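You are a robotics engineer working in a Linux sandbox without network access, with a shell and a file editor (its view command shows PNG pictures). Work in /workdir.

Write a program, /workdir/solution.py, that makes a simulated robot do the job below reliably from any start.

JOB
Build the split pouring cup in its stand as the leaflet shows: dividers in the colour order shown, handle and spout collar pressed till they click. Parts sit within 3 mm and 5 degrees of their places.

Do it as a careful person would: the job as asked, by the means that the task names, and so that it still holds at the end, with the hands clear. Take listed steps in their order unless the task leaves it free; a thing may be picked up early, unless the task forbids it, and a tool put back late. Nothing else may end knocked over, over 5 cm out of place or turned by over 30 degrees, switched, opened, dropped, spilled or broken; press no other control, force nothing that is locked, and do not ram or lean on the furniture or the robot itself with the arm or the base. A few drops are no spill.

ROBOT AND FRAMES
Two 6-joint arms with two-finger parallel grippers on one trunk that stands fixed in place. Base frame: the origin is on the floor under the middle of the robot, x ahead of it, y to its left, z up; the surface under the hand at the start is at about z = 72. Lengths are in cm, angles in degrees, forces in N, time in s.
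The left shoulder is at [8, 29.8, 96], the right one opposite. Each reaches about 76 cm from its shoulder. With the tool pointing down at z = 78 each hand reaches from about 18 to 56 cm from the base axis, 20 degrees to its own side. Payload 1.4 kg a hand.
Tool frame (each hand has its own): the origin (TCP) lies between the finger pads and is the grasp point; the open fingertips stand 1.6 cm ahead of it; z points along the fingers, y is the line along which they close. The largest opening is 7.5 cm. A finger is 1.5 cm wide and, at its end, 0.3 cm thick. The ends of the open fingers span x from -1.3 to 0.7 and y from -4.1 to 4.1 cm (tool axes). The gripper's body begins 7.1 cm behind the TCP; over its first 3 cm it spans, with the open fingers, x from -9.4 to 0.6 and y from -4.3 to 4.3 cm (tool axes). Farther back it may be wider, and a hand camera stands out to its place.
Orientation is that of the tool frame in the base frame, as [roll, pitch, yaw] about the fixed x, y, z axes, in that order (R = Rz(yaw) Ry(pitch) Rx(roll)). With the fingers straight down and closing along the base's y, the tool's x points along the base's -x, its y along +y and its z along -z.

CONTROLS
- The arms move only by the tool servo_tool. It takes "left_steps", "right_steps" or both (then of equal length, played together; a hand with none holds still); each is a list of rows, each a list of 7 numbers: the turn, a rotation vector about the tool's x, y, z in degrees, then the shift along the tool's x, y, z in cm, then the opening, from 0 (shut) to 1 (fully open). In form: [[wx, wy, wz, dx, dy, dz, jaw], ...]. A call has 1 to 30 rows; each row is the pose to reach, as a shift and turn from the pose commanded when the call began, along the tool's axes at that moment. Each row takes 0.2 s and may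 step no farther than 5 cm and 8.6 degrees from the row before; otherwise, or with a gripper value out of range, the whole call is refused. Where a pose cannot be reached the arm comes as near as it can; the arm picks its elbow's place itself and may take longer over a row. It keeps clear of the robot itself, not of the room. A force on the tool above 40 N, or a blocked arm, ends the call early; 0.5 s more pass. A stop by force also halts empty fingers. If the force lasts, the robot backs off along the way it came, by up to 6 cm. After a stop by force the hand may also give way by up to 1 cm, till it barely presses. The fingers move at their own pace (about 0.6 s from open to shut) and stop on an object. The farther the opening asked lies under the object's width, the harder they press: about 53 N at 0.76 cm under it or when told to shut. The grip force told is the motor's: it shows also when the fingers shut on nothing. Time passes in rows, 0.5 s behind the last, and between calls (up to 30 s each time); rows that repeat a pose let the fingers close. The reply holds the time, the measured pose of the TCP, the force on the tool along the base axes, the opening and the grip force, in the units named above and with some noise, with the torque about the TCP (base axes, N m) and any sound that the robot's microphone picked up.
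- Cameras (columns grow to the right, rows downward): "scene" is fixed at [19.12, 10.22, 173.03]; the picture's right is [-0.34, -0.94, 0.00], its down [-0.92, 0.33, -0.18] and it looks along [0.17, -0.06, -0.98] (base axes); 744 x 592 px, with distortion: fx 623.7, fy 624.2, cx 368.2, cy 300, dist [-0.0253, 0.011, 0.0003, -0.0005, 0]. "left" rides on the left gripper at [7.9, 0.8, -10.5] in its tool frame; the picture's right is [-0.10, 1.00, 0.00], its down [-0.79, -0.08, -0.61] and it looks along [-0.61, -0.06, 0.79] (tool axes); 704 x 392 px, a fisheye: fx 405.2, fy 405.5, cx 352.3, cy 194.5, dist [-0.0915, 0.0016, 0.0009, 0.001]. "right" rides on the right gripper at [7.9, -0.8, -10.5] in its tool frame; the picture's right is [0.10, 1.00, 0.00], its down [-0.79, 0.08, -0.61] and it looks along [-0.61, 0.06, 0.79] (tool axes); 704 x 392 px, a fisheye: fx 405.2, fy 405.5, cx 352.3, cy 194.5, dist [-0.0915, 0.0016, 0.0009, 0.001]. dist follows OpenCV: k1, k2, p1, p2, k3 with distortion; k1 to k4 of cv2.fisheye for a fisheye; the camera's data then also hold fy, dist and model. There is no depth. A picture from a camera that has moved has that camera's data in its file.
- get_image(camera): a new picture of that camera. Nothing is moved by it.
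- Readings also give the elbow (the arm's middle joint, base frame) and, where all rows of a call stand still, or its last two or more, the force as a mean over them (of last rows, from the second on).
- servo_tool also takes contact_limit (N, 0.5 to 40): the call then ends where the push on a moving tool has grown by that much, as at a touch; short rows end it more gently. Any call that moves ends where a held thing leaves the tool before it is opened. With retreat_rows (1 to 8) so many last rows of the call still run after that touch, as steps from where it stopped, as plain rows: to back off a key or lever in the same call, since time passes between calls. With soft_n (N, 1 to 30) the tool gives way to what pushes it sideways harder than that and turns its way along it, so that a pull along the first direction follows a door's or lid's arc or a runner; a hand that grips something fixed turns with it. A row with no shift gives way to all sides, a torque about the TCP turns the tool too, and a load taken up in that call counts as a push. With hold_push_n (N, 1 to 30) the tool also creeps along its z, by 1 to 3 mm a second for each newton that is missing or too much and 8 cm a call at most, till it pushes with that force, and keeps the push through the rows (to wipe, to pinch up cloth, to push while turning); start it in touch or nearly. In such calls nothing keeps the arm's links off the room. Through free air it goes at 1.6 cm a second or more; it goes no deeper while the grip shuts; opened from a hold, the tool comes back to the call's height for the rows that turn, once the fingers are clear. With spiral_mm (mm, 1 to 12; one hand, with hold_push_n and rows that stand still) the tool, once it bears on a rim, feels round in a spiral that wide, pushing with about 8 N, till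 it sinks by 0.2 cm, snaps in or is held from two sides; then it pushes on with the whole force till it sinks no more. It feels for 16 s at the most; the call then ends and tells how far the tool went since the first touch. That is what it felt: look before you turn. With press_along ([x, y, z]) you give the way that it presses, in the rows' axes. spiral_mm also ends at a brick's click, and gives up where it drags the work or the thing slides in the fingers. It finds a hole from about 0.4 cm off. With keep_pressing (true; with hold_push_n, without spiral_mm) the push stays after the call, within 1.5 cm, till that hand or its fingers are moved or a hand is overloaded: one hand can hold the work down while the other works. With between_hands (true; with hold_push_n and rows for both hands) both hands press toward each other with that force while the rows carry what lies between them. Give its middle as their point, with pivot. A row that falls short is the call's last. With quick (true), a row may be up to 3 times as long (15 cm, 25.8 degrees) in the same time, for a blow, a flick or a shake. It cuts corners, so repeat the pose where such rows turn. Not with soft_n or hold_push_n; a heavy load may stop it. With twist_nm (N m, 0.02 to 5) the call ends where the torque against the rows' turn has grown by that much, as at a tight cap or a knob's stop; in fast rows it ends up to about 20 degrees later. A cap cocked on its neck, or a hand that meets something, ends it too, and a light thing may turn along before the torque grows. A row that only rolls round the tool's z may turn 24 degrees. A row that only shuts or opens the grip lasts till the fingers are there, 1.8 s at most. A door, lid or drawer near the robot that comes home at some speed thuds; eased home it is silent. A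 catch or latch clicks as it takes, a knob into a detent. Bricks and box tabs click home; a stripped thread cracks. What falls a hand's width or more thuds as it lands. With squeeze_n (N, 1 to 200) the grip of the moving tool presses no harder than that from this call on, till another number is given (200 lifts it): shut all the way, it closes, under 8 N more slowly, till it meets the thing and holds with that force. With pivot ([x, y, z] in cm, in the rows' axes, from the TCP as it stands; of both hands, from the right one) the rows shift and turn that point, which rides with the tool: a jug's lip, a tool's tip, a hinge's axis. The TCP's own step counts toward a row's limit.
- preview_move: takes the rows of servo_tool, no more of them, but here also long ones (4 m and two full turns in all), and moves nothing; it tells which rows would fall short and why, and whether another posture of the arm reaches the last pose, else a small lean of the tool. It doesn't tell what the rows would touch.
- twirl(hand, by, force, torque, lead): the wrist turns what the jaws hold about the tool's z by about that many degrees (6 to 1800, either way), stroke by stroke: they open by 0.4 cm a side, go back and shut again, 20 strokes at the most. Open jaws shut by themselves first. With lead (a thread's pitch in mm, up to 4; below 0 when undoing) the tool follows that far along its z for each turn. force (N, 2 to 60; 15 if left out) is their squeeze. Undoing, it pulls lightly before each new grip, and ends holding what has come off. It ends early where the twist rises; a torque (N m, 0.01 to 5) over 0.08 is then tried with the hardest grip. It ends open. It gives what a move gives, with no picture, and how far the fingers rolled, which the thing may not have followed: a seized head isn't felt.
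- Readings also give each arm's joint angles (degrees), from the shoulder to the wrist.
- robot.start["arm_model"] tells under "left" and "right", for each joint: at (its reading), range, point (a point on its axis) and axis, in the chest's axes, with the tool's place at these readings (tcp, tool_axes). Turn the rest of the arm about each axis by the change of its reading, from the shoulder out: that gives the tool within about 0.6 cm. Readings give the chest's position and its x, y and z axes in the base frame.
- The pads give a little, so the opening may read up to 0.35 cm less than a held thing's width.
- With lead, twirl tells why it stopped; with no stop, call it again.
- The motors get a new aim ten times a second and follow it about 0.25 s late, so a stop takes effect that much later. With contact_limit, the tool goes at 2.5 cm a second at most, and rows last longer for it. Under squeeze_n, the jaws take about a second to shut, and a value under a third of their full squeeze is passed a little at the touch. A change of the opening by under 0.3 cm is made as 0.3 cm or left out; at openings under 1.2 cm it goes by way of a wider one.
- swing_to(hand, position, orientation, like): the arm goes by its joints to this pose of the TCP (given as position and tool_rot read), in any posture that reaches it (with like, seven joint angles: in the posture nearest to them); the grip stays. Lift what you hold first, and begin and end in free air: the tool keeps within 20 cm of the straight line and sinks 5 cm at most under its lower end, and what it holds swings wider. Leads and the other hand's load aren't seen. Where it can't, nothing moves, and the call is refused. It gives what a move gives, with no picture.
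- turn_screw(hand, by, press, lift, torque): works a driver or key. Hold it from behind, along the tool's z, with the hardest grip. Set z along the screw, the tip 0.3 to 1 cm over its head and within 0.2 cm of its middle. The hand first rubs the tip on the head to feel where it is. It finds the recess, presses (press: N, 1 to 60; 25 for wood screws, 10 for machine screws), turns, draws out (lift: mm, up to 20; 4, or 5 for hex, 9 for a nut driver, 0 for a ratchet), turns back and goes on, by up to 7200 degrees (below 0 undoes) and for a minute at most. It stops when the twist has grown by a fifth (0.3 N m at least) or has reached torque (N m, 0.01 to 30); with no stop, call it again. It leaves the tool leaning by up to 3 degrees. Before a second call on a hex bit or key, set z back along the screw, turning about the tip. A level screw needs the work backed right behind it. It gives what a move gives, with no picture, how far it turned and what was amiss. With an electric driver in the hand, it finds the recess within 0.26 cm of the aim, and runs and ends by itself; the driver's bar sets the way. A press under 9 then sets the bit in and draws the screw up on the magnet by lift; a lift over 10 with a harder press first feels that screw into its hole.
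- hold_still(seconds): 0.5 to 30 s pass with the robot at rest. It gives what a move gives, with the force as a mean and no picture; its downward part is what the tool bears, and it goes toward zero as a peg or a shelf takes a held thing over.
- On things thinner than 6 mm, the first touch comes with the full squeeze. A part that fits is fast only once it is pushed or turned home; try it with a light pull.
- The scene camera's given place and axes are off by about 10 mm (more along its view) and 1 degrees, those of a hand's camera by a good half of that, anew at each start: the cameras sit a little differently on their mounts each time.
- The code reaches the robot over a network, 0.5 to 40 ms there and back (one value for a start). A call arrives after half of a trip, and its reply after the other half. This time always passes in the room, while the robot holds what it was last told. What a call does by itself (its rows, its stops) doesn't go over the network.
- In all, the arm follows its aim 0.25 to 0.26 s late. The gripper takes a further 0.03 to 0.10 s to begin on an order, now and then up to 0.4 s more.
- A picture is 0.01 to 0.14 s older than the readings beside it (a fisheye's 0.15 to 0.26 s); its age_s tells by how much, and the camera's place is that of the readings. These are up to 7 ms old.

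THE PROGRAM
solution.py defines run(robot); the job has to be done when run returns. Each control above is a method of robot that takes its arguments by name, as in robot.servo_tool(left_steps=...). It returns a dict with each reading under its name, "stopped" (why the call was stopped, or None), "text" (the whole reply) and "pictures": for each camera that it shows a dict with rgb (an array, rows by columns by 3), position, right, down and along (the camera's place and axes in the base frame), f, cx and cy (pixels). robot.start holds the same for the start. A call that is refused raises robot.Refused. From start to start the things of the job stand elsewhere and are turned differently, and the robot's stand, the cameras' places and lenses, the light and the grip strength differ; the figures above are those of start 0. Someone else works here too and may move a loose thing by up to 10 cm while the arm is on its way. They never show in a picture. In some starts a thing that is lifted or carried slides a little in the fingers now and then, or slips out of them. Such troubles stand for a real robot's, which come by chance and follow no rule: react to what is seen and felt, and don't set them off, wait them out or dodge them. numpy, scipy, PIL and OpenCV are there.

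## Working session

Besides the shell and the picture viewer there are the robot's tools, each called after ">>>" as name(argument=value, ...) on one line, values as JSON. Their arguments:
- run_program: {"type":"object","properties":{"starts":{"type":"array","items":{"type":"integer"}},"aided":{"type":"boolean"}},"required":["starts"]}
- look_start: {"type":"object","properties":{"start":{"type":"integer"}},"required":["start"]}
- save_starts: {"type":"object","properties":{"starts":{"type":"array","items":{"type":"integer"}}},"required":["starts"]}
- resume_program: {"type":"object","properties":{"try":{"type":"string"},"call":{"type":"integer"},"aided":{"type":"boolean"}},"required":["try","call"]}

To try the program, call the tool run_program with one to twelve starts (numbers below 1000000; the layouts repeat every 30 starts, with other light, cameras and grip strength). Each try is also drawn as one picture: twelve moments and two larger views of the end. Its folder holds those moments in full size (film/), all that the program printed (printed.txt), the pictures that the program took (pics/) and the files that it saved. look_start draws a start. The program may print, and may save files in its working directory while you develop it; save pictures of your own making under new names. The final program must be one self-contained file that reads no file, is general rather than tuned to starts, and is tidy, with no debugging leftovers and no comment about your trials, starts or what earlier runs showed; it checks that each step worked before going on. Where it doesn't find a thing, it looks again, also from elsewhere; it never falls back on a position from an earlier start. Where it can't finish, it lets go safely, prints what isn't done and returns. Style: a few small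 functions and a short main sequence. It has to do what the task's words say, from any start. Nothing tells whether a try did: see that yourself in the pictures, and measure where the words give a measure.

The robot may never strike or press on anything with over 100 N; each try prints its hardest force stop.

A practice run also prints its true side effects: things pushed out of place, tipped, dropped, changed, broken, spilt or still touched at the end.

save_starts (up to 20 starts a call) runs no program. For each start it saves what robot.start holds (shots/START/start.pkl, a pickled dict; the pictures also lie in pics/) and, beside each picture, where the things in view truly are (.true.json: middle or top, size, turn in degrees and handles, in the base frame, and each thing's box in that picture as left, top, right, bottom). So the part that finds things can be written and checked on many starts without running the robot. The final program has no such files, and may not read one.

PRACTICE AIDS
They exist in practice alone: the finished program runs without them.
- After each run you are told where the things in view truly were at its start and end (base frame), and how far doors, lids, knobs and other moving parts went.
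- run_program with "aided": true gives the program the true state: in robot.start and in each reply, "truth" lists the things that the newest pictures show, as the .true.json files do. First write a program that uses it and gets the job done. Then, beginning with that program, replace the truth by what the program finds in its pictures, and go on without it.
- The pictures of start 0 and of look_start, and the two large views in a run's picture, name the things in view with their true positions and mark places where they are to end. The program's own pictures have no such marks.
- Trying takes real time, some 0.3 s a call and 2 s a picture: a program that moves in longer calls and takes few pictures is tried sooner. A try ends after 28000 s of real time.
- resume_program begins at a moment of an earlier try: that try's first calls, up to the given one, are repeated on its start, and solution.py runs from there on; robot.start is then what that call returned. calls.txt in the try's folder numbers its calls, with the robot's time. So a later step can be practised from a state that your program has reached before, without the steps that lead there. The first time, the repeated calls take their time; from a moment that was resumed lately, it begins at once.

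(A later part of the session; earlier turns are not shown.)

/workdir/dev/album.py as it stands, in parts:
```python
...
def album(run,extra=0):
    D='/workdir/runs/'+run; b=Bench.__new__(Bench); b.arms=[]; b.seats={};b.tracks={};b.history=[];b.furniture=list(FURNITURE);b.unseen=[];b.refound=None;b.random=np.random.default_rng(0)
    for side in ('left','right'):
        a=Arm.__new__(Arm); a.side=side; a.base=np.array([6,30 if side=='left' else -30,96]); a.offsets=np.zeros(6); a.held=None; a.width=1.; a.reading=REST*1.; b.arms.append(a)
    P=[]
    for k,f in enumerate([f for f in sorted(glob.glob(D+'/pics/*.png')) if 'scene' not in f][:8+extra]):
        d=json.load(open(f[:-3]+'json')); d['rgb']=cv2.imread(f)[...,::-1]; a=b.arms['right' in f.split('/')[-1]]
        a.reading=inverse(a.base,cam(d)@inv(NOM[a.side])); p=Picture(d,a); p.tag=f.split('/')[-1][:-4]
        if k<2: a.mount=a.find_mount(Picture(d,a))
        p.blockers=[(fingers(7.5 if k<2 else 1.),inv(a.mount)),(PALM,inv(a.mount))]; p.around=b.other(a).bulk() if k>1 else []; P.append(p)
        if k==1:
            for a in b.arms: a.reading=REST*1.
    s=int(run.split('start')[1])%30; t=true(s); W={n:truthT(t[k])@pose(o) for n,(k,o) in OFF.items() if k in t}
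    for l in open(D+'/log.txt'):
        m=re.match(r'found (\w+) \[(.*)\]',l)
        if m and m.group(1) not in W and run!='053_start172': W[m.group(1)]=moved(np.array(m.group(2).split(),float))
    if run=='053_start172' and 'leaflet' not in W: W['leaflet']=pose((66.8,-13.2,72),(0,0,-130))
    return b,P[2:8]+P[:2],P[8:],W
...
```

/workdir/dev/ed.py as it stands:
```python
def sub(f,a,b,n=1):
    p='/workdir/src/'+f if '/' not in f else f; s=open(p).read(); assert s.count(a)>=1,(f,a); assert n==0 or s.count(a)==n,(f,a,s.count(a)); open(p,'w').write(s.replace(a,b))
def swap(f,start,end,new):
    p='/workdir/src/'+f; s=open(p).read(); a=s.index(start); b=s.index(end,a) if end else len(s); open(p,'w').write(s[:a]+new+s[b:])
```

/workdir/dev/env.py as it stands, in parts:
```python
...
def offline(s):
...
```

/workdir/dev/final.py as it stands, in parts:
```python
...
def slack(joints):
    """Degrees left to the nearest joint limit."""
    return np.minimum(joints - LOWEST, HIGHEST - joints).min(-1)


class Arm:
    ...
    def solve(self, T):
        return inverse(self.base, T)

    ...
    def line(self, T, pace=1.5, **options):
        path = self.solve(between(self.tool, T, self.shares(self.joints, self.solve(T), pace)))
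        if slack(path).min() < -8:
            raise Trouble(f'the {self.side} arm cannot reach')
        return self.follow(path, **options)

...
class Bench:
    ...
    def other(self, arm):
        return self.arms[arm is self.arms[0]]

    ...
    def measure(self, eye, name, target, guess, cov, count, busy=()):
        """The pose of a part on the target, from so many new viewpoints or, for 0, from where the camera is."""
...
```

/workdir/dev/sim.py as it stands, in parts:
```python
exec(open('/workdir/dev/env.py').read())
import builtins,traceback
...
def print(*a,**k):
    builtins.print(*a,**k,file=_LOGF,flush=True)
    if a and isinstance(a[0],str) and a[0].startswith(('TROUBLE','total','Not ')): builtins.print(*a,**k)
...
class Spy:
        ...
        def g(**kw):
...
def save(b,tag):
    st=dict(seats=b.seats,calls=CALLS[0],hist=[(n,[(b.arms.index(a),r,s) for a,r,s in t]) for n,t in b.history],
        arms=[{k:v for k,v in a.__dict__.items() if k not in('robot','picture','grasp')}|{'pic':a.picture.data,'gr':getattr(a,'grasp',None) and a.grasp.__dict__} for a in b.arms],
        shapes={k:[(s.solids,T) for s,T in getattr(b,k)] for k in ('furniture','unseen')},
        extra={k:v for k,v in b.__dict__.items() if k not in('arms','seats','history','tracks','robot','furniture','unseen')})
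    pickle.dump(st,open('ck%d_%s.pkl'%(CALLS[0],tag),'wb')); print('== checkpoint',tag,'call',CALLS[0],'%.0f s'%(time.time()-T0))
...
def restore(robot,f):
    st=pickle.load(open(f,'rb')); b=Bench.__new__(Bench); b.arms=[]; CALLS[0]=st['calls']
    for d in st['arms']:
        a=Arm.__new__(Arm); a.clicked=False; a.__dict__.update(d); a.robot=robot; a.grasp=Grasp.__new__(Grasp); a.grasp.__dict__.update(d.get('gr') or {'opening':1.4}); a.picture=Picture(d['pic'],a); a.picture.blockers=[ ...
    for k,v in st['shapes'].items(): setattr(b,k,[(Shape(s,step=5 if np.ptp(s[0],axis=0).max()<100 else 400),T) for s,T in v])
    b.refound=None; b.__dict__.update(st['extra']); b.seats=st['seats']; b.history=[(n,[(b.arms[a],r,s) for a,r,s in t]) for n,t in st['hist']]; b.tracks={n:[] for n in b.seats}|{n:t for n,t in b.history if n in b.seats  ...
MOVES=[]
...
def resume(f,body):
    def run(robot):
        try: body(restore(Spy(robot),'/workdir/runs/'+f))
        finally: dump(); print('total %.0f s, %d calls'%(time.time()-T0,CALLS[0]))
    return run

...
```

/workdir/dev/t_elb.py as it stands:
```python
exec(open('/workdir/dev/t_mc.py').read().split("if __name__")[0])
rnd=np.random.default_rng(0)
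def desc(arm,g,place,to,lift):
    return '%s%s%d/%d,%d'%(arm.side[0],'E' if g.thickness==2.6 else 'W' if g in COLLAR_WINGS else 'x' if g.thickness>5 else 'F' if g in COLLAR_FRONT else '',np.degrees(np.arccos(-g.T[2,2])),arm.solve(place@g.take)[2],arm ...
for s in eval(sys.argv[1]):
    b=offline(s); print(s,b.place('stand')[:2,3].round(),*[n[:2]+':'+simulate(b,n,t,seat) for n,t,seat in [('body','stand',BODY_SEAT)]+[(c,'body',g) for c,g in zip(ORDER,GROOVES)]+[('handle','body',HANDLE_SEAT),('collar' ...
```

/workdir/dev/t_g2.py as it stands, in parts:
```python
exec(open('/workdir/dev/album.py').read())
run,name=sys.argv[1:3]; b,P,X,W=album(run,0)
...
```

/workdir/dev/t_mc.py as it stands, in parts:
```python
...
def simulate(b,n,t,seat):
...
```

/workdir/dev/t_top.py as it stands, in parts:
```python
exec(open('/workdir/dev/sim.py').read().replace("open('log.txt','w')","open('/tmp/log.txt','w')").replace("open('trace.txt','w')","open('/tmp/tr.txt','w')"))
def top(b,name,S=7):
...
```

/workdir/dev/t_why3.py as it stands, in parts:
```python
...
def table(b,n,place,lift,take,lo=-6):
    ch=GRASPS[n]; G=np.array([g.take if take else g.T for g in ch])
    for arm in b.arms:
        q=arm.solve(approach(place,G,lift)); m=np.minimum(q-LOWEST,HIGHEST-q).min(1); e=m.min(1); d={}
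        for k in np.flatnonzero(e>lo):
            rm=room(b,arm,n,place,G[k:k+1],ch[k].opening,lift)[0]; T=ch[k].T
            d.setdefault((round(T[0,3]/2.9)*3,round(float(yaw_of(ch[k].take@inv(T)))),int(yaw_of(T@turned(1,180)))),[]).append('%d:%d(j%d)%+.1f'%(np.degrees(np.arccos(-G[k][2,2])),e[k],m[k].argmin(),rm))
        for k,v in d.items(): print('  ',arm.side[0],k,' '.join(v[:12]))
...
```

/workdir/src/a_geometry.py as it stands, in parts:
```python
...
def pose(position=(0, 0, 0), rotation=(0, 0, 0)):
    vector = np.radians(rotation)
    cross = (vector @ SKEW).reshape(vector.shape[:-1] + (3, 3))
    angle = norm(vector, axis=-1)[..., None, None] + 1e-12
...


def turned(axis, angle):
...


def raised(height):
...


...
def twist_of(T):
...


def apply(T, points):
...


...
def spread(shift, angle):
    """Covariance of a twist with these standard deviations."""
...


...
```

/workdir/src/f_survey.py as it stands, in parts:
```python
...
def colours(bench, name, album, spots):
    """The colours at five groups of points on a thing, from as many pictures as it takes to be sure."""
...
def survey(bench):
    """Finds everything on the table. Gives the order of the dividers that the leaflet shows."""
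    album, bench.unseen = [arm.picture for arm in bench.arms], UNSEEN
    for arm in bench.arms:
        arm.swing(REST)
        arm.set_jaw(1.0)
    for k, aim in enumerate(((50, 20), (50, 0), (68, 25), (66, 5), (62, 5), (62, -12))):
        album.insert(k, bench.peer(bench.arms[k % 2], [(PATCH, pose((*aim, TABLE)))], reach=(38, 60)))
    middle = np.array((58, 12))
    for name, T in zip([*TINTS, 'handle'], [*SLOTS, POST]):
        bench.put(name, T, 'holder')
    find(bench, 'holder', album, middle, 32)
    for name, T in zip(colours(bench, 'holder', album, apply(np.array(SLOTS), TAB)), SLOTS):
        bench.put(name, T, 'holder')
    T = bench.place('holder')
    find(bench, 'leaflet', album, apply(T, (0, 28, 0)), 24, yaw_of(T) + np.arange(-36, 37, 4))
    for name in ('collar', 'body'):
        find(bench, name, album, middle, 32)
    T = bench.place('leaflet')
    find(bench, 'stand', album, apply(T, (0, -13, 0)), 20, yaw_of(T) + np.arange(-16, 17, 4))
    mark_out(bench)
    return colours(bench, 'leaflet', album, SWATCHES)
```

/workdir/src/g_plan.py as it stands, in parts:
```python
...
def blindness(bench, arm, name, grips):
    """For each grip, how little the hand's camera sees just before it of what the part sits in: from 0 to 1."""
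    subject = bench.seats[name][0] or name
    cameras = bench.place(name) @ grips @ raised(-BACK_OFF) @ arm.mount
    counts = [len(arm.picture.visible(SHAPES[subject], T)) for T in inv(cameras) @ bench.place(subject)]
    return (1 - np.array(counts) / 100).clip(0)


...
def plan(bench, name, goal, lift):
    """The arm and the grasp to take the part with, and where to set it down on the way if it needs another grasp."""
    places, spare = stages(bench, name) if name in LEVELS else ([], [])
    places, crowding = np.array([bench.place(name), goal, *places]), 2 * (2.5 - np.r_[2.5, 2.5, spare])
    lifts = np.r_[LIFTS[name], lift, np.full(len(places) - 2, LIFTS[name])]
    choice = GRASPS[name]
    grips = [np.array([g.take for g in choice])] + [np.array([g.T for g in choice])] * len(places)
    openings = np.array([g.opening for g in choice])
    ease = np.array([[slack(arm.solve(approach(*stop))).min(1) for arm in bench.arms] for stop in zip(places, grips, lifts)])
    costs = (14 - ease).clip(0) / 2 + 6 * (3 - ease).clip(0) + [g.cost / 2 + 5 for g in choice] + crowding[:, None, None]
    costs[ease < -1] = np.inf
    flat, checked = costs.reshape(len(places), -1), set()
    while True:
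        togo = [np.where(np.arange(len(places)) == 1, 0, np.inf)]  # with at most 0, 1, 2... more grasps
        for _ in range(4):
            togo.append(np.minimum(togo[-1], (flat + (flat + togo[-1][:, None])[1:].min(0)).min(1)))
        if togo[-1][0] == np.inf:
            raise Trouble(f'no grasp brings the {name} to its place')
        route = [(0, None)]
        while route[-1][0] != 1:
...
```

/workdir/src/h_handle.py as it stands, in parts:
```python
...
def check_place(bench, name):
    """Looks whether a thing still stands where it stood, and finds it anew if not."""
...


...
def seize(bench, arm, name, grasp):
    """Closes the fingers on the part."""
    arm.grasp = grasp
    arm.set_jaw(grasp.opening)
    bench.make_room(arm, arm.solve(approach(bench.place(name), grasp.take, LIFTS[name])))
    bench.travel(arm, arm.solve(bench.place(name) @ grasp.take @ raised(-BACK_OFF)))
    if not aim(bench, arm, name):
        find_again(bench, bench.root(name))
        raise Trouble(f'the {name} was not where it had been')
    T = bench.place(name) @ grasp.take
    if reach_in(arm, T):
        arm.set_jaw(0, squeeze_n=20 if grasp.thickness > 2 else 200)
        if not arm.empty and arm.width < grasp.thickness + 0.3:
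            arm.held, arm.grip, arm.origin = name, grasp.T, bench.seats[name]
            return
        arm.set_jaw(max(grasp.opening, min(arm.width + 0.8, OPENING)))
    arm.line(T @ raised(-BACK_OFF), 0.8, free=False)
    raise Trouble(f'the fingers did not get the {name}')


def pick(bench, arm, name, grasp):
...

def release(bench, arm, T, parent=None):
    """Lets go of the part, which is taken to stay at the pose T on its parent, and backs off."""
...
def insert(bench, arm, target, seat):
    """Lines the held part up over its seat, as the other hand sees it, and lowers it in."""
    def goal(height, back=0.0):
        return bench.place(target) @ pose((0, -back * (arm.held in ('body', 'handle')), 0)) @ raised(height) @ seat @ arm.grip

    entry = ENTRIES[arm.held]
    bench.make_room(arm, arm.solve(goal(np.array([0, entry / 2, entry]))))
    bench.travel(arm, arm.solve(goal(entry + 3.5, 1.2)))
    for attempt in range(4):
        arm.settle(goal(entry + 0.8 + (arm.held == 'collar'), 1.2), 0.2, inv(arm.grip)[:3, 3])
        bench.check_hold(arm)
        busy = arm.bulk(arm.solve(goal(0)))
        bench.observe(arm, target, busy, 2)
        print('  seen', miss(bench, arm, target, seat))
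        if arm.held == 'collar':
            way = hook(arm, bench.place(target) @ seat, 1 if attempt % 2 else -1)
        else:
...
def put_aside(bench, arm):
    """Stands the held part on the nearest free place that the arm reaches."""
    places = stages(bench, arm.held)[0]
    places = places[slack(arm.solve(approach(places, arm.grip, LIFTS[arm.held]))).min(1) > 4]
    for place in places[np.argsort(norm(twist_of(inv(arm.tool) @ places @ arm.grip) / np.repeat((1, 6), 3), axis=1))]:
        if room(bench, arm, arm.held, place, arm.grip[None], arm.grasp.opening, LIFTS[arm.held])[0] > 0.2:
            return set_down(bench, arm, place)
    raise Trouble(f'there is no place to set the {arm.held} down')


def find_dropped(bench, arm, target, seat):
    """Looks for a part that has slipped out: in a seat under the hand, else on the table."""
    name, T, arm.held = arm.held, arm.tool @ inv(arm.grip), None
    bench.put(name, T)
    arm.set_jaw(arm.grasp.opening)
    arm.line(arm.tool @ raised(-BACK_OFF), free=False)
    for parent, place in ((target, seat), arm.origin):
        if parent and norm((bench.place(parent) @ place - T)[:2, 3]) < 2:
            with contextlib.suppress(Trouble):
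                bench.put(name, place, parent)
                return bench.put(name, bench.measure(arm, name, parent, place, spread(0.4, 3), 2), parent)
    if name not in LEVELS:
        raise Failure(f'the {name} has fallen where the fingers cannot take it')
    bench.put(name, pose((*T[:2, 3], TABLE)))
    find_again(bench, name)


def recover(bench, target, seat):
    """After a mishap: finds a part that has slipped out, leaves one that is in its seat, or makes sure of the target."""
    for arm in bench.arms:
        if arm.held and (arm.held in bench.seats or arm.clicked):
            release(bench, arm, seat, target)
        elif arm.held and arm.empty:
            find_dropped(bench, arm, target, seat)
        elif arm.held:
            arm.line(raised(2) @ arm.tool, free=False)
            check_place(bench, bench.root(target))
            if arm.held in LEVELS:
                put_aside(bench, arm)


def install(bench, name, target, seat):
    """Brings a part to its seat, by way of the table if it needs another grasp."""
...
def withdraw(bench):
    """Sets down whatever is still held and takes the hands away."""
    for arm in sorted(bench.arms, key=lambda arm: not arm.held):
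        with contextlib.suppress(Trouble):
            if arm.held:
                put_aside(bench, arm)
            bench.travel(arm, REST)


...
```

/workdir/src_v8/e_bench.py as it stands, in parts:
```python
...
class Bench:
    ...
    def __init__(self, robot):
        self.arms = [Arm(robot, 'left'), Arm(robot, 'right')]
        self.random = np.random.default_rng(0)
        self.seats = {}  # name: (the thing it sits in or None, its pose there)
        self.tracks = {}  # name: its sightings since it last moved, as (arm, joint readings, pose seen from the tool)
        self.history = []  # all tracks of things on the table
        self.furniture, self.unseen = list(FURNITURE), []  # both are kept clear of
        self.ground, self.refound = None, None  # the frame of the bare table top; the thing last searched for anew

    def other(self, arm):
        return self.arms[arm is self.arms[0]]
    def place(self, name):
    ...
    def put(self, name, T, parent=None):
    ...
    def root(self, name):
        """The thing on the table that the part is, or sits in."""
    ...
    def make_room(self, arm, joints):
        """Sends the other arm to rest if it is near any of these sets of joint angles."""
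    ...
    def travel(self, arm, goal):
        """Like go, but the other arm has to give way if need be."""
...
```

```bash
cd /workdir; cat > /tmp/e5.py <<'E'
exec(open('/workdir/dev/ed.py').read())
sub('g_plan.py','(1 - np.array(counts) / 100).clip(0)','(1 - np.array(counts) / 75).clip(0)')
sub('g_plan.py','''    costs = (14 - ease).clip(0) / 2 + 6 * (3 - ease).clip(0) + [g.cost / 2 + 5 for g in choice] + crowding[:, None, None]
    costs[ease < -1] = np.inf
''','''    costs = (15 - ease).clip(0) ** 2 / 14 + 5 * (3 - ease).clip(0) + [g.cost / 2 + 5 for g in choice] + crowding[:, None, None]
    costs[ease < -1] = np.inf
    for arm, grasp in bench.tried:
        costs[:, bench.arms.index(arm)] += 2 * (norm(twist_of(inv(grasp.T) @ grips[1]) / np.repeat((2, 8), 3), axis=1) < 1)
''')
sub('e_bench.py','''the thing last searched for anew
''','''the thing last searched for anew
        self.homes, self.tried = {}, []  # the parts' poses in the holder; (arm, grasp) used on the present part
''')
sub('f_survey.py','''    for name, T in zip(colours(bench, 'holder', album, apply(np.array(SLOTS), TAB)), SLOTS):
        bench.put(name, T, 'holder')
''','''    bench.homes = dict(zip(colours(bench, 'holder', album, apply(np.array(SLOTS), TAB)), SLOTS), handle=POST)
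    for name, T in bench.homes.items():
        bench.put(name, T, 'holder')
''')
sub('h_handle.py','''    T = bench.place(name) @ grasp.take
    if reach_in''','''    T = bench.place(name) @ grasp.take
    bench.tried.append((arm, grasp))
    if reach_in''')
sub('h_handle.py','''            arm.held, arm.grip, arm.origin = name, grasp.T, bench.seats[name]
''','''            arm.held, arm.grip, arm.mishaps = name, grasp.T, 0
''')
sub('h_handle.py','''    entry = ENTRIES[arm.held]
    bench.make_room(arm, arm.solve(goal(np.array([0, entry / 2, entry]))))
    bench.travel(arm, arm.solve(goal(entry + 3.5, 1.2)))
''','''    entry = 2.5 if target == 'holder' else ENTRIES[arm.held]
    bench.make_room(arm, arm.solve(goal(np.array([0, entry / 2, entry]))))
    bench.travel(arm, max(arm.solve(goal(entry + np.array([3.5, 2.7, 1.9]), 1.2)), key=lambda joints: min(slack(joints), 6)))
''')
sub('h_handle.py','''    """Stands the held part on the nearest free place that the arm reaches."""
''','''    """Returns the held part to the holder, or stands it on the nearest free place that the arm reaches."""
    if arm.held in bench.homes:
        insert(bench, arm, 'holder', bench.homes[arm.held])
        return release(bench, arm, bench.homes[arm.held], 'holder')
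''')
sub('h_handle.py','''    for parent, place in ((target, seat), arm.origin):
        if parent and norm(''','''    for parent, place in ((target, seat), ('holder', bench.homes.get(name))):
        if place is not None and norm(''')
sub('h_handle.py','''            arm.line(raised(2) @ arm.tool, free=False)
            check_place(bench, bench.root(target))
            if arm.held in LEVELS:
                put_aside(bench, arm)
''','''            arm.mishaps += 1
            if slack(arm.solve(raised(2) @ arm.tool)) > 0:
                arm.line(raised(2) @ arm.tool, free=False)
            check_place(bench, bench.root(target))
            if arm.mishaps > (arm.held in bench.homes):
                put_aside(bench, arm)
''')
sub('h_handle.py','''    for arm in bench.arms:
        arm.clicked = False
''','''    bench.tried = []
    for arm in bench.arms:
        arm.clicked = False
''')
sub('/workdir/dev/env.py','b.refound=None;b.random','b.refound=None;b.tried=[];b.homes={};b.random')
sub('/workdir/dev/album.py','b.refound=None;b.random','b.refound=None;b.tried=[];b.homes={};b.random')
sub('/workdir/dev/sim.py',"'robot','furniture','unseen')})","'robot','furniture','unseen','tried')})")
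sub('/workdir/dev/sim.py',"b.refound=None; b.__dict__.update","b.refound=None; b.tried=[]; b.homes=dict(zip(('teal','blue','red','yellow','purple'),SLOTS),handle=POST); b.__dict__.update")
sub('/workdir/dev/sim.py',"a.clicked=False;","a.clicked=False; a.mishaps=0;")
E
python /tmp/e5.py; grep -n "origin\|self.jaw, self.held" src/*.py; export OMP_NUM_THREADS=1; timeout 570 python dev/t_elb.py "[9,11,28,4,6]" > /tmp/mc0.txt & timeout 570 python dev/t_elb.py "[14,17,20,22,23,13]" > /tmp/mc1.txt; wait; sort -n /tmp/mc0.txt /tmp/mc1.txt
```

```text
src/d_arm.py:65:        self.jaw, self.held, self.grip, self.clicked = OPENING, None, None, False
4 [56. -1.] bo:l55/71,46>lx48/48,51>l40/55,59 bl:l42/102,54 ye:l40/110,53 pu:l40/114,56 te:l38/90,54 re:l38/103,56 ha:l24/97,57 co:l16/56,75>l32/72,53
6 [60.  2.] bo:l61/53,44>l40/51,49 bl:l46/107,52 ye:l44/113,52 pu:l42/113,52 te:l42/97,56 re:l40/104,54 ha:l28/96,58 co:l32/49,64>l32/61,46
9 [56. -8.] bo:l64/48,57>rx60/49,115 bl:l46/117,44 ye:l48/122,53 pu:l48/122,55 te:l46/115,52 re:l46/119,53 ha:l32/100,56 co:l32/48,67>lF24/47,65>l44/61,58
11 [63. -8.] bo:l61/37,40 bl:l64/130,50 ye:rE50/126,52 pu:rE46/130,52 te:l60/126,51 re:l60/127,54 ha:l44/104,51 co:lW54/37,49>l28/75,49>rF48/43,84
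13 [53. -5.] bo:rx64/46,126 bl:l38/107,53 ye:l38/114,55 pu:l36/113,52 te:l36/100,54 re:l36/109,55 ha:l20/91,53 co:l32/80,56
14 [53. -5.] bo:rx60/38,122 bl:l38/112,53 ye:l38/121,55 pu:l36/121,52 te:l36/104,54 re:l36/115,55 ha:l20/103,53 co:l32/87,56
17 [60.  2.] bo:l64/47,51>l45/53,53 bl:l46/123,53 ye:l44/132,53 pu:l42/134,52 te:l42/112,56 re:l40/123,55 ha:l28/122,58 co:l16/50,57>l36/64,58
20 [56. -1.] bo:lx52/46,64>l58/52,44>l32/48,58 bl:l42/107,54 ye:l40/115,53 pu:l40/118,56 te:l38/95,54 re:l38/108,56 ha:l24/101,57 co:l8/57,60>l32/56,53
22 [56. -8.] bo:lx60/52,79>l44/73,50 bl:l48/127,51 ye:l48/127,53 pu:l48/125,55 te:l46/124,52 re:l46/126,53 ha:l32/102,56 co:l8/50,61>l40/63,47
23 [56.  6.] bo:l61/41,95 bl:l36/133,54 ye:l34/135,53 pu:l32/134,53 te:l32/125,57 re:l30/129,55 ha:l16/114,55 co:lF48/48,55
28 [56. -8.] bo:l50/48,128>r40/71,75 bl:l48/110,51 ye:rE36/102,56 pu:rE32/107,56 te:l44/103,46 re:l46/109,53 ha:l32/86,56 co:lF32/55,47>l44/56,58
```

```bash
cd /workdir; cat > /tmp/e6.py <<'E'
exec(open('/workdir/dev/ed.py').read())
sub('h_handle.py','''    """Returns the held part to the holder, or stands it on the nearest free place that the arm reaches."""
    if arm.held in bench.homes:
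        insert(bench, arm, 'holder', bench.homes[arm.held])
        return release(bench, arm, bench.homes[arm.held], 'holder')
''','''    """Stands the held part on the nearest free place that the arm reaches."""
''')
sub('h_handle.py','''def find_dropped(''','''def put_back(bench, arm):
    """Returns the held part to the holder if it came from there, else to the table."""
    if arm.held not in bench.homes:
        return put_aside(bench, arm)
    insert(bench, arm, 'holder', bench.homes[arm.held])
    release(bench, arm, bench.homes[arm.held], 'holder')


def find_dropped(''')
sub('h_handle.py','''            if arm.mishaps > (arm.held in bench.homes):
                put_aside(bench, arm)
''','''            if arm.mishaps > (arm.held in bench.homes):
                put_back(bench, arm)
''')
sub('h_handle.py','''    for arm in sorted(bench.arms, key=lambda arm: not arm.held):
        with contextlib.suppress(Trouble):
            if arm.held:
                put_aside(bench, arm)
            bench.travel(arm, REST)
''','''    for arm, let_go in itertools.product(bench.arms, (put_back, put_aside)):
        with contextlib.suppress(Trouble):
            if arm.held:
                let_go(bench, arm)
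    for arm in bench.arms:
        with contextlib.suppress(Trouble):
            bench.travel(arm, REST)
''')
E
python /tmp/e6.py; cat > solution.py <<'E'
exec(open('/workdir/dev/sim.py').read())
def go(b):
    arm=b.arms[0]; put_back(b,arm); print('total put back')
    install(b,'purple','body',GROOVES[2])
    arm,g,_=plan(b,'handle',b.place('body')@HANDLE_SEAT,6); pick(b,arm,'handle',g); b.travel(arm,REST); put_back(b,arm); print('total handle back')
    print('total',twist_of(inv(POST)@b.measure(b.other(arm),'handle','holder',POST,spread(.3,2),2)))
    withdraw(b)
run=resume('059_start191/ck275_purple_picked.pkl',go)
E
```

```text
(no output)
```

>>> resume_program(try="059_start191", call=275)

```text
start 191: the program crashed; ended at 777 s after 100 calls; force stops 0; side effects: none; picture: runs/060_start191/film.png
truly, at the start (base frame, cm): split cup body middle [74.2, 0.7, 76.2], turned -61.0 degrees; blue divider middle [46.9, 2.6, 77.5], turned -126.0 degrees; yellow divider middle [42.7, -3.2, 77.5], turned -126.0 degrees; purple divider middle [40.6, -6.1, 77.5], turned -126.0 degrees; teal divider middle [49.1, 5.5, 77.5], turned -126.0 degrees; red divider middle [44.8, -0.3, 77.5], turned -126.0 degrees; cup handle middle [37.9, -10.0, 78.1], turned -126.0 degrees; spout collar middle [75.9, 19.7, 73.4], turned 82.0 degrees; divider holder middle [43.3, -2.4, 76.1], turned -126.0 degrees; yellow painting t-shirt middle [32.8, -40.6, 72.2], its own corners (two of the hem, then the upper outer ends) [[37.4, -68.7, 72.2], [60.9, -45.2, 72.2], [42.5, -14.6, 72.3], [6.8, -50.3, 72.3]], the middle of its top edge [18.5, -26.2, 72.2], 100% lying open; cup stand middle [63.3, -8.1, 74.1], turned -135.0 degrees
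truly, at the end (base frame, cm): split cup body middle [62.9, -7.8, 77.4], turned -135.0 degrees; blue divider middle [66.1, -5.5, 78.5], turned -135.0 degrees; yellow divider middle [64.7, -6.9, 78.5], turned -135.0 degrees; purple divider middle [63.4, -8.2, 78.5], turned -135.0 degrees; teal divider middle [48.9, 5.5, 77.5], turned -125.0 degrees; red divider middle [44.7, -0.4, 77.5], turned -125.0 degrees; cup handle middle [37.9, -10.1, 78.1], turned -125.0 degrees; spout collar middle [75.9, 19.7, 73.4], turned 82.0 degrees; cup stand middle [63.3, -8.1, 74.1], turned -135.0 degrees; divider holder middle [43.2, -2.5, 76.1], turned -125.0 degrees; split cup leaflet middle [84.4, -17.9, 85.3], turned -135.0 degrees
total put back
total 653 s, 375 calls
Traceback (most recent call last):
  File "<string>", line 75, in run
  File "solution.py", line 5, in go
    arm,g,_=plan(b,'handle',b.place('body')@HANDLE_SEAT,6); pick(b,arm,'handle',g); b.travel(arm,REST); put_back(b,arm); print('total handle back')
            ~~~~^^^^^^^^^^^^^^^^^^^^^^^^^^^^^^^^^^^^^^^^^^
  File "/workdir/src/g_plan.py", line 94, in plan
    raise Trouble(f'no grasp brings the {name} to its place')
<run_path>.Trouble: no grasp brings the handle to its place
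```

```bash
cd /workdir; tail -32 runs/060_start191/log.txt | cut -c1-130 | grep -v "^   f"; cat > dev/t_mc2.py <<'E'
exec(open('/workdir/dev/t_elb.py').read().split("for s in eval")[0])
for s in eval(sys.argv[1]):
  for k in range(int(sys.argv[2])):
    rnd=np.random.default_rng(s*10+k); b=offline(s)
    for n in ('holder','stand'): b.put(n,pose(rnd.normal(0,.6,3)*[1,1,.4])@b.place(n)@turned(2,rnd.normal(0,1.)))
    b.put('body',BODY_SEAT,'stand')
    print(s,*[n[:2]+':'+simulate(b,n,t,seat) for n,t,seat in [(c,'body',g) for c,g in zip(ORDER,GROOVES)]+[('handle','body',HANDLE_SEAT)]],flush=True)
E
export OMP_NUM_THREADS=1; timeout 570 python dev/t_mc2.py "[9,11,28,22]" 8 > /tmp/mc0.txt & timeout 570 python dev/t_mc2.py "range(30)" 8 > /tmp/mc1.txt; wait; cat /tmp/mc0.txt; grep FAIL /tmp/mc1.txt; wc -l /tmp/mc1.txt; grep -E ",(3[0-9]|4[0-3]) |,(3[0-9]|4[0-3])$" /tmp/mc1.txt | cut -d' ' -f1 | uniq -c
```

```text
  down [0.  0.  2.1 0.  0.  0. ] [-0.06 -0.06  1.99 -0.27  0.05 -0.  ]
  down [0.  0.  1.3 0.  0.  0. ] [-0.12 -0.05  1.25  0.02  0.15 -0.04]
  down [0.  0.  0.5 0.  0.  0. ] [-0.12  0.01  0.43 -0.09  0.19  0.05]
  down [-0.  -0.  -0.3  0.   0.   0. ] [ 0.01  0.1  -0.13  0.24  0.04  0.01]
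total put back
== checkpoint purple call 300 509 s
plan purple left [ -0.    -0.61   9.55 -93.47  93.47  49.7 ] False
== checkpoint purple_picked call 318 534 s
  seen [-0.43 -0.76  8.66  0.26 -0.03  0.21]
  seen [-0.04 -0.08  8.14 -0.09 -0.08  0.02]
  down [0.   0.   7.68 0.   0.   0.  ] [ 0.05 -0.05  7.69 -0.29 -0.08  0.01]
  down [0.   0.   6.88 0.   0.   0.  ] [ 0.03 -0.04  6.87  0.   -0.02  0.  ]
  down [0.   0.   5.44 0.   0.   0.  ] [ 0.   -0.07  5.32 -0.09 -0.07  0.02]
  down [0.   0.   4.01 0.   0.   0.  ] [ 0.01 -0.17  4.09 -0.09 -0.08  0.02]
  down [0.   0.   2.57 0.   0.   0.  ] [ 0.13 -0.1   2.66 -0.49 -0.14 -0.07]
  down [0.   0.   1.14 0.   0.   0.  ] [ 0.06 -0.2   1.16 -0.39 -0.14  0.03]
  down [-0.  -0.  -0.3  0.   0.   0. ] [ 0.06 -0.13 -0.14 -0.3  -0.07  0.11]
  result purple [-0.35 -0.27 -0.09 -2.11  0.03  0.46]
total 653 s, 375 calls
9 bl:rE38/61,51 ye:l48/119,54 pu:l48/119,56 te:l46/112,52 re:l46/116,53 ha:l32/96,57
9 bl:l48/120,48 ye:l48/123,51 pu:l48/122,53 te:l48/117,55 re:l46/119,51 ha:l32/101,54
9 bl:l48/122,54 ye:l46/122,52 pu:l46/122,54 te:l46/117,56 re:l44/120,52 ha:l28/97,49
9 bl:rE38/63,51 ye:l48/120,51 pu:l48/119,53 te:l48/115,54 re:l46/117,50 ha:l32/97,54
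9 bl:l46/116,42 ye:l48/121,52 pu:l48/121,54 te:l48/116,56 re:l46/118,52 ha:l32/99,55
9 bl:l44/115,43 ye:l44/117,46 pu:l46/119,54 te:l46/115,56 re:l44/117,52 ha:l28/94,50
9 bl:l46/119,51 ye:l46/122,53 pu:l46/123,55 te:l44/113,52 re:l44/119,53 ha:l28/99,51
9 bl:l48/120,52 ye:l48/123,55 pu:l46/121,52 te:l46/115,54 re:l46/120,55 ha:l32/102,58
11 bl:l66/131,59 ye:rE50/125,55 pu:rE46/129,55 te:l58/124,50 re:l58/125,53 ha:l44/104,55
11 bl:l62/128,50 ye:l60/126,49 pu:rE48/133,53 te:l58/124,51 re:l58/125,53 ha:l44/103,55
11 bl:l60/130,49 ye:rE50/127,53 pu:rE46/131,53 te:l56/126,49 re:l56/127,52 ha:l44/107,58
11 bl:l64/128,50 ye:rE54/127,54 pu:rE50/132,54 te:l60/123,52 re:l58/124,50 ha:l44/105,52
11 bl:l64/132,46 ye:l64/130,50 pu:rE48/133,53 te:l60/128,47 re:l60/129,50 ha:l44/105,47
11 bl:l64/128,48 ye:rE50/125,53 pu:rE46/130,53 te:l60/124,49 re:l60/124,52 ha:l44/99,49
11 bl:l62/129,47 ye:l62/129,51 pu:rE46/131,51 te:l60/126,54 re:l58/126,52 ha:l44/106,53
11 bl:l64/132,50 ye:rE50/125,53 pu:rE46/129,53 te:l60/128,51 re:l60/128,53 ha:l44/104,50
28 bl:rE38/76,54 ye:rE36/98,59 pu:rE30/101,53 te:l46/105,53 re:l46/109,54 ha:l32/88,58
28 bl:rE40/83,52 ye:rE38/103,57 pu:rE34/108,56 te:l44/104,43 re:l46/109,51 ha:l32/85,54
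28 bl:l48/105,51 ye:l48/107,54 pu:l48/107,56 te:l46/100,52 re:l46/104,54 ha:l32/82,57
28 bl:l50/110,55 ye:l46/107,47 pu:l46/106,50 te:l46/103,52 re:l46/107,54 ha:l32/84,56
28 bl:l50/112,52 ye:rE38/104,56 pu:rE34/109,56 te:rE32/52,60 re:l48/111,55 ha:l32/85,53
28 bl:l48/111,52 ye:l46/111,49 pu:l46/110,51 te:l46/106,53 re:l46/110,54 ha:l32/88,58
28 bl:l48/109,55 ye:l46/108,53 pu:l46/107,55 te:l44/102,52 re:l44/105,53 ha:l28/78,51
28 bl:rE40/88,54 ye:l48/112,55 pu:rE32/109,53 te:rE30/53,58 re:l46/110,55 ha:l32/86,58
22 bl:l50/129,50 ye:l50/129,53 pu:l50/127,55 te:l48/126,52 re:l48/128,53 ha:l32/102,51
22 bl:l50/128,53 ye:l48/126,51 pu:l48/124,53 te:l48/125,54 re:l48/127,55 ha:l32/102,54
22 bl:l48/127,50 ye:l48/128,53 pu:l48/127,55 te:l46/123,51 re:l46/126,52 ha:l32/105,56
22 bl:l50/129,55 ye:l48/126,52 pu:l48/125,54 te:l48/126,56 re:l46/125,52 ha:l32/102,55
22 bl:l50/129,54 ye:l48/128,51 pu:l48/126,53 te:l48/126,55 re:l46/126,52 ha:l32/104,54
22 bl:l48/124,54 ye:l48/124,56 pu:l46/121,52 te:l46/121,54 re:l46/123,54 ha:l32/100,58
22 bl:l46/125,53 ye:l46/126,56 pu:l44/123,52 te:l44/121,54 re:l44/124,55 ha:l28/99,53
22 bl:l46/123,53 ye:l46/123,55 pu:l44/119,52 te:l44/120,53 re:l44/121,54 ha:l28/95,53
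240 /tmp/mc1.txt
      2 9
      1 28
```

```bash
cd /workdir; echo "exec(open('/workdir/dev/sim.py').read())" > solution.py; cp -r src src_v9
```

```text
(no output)
```

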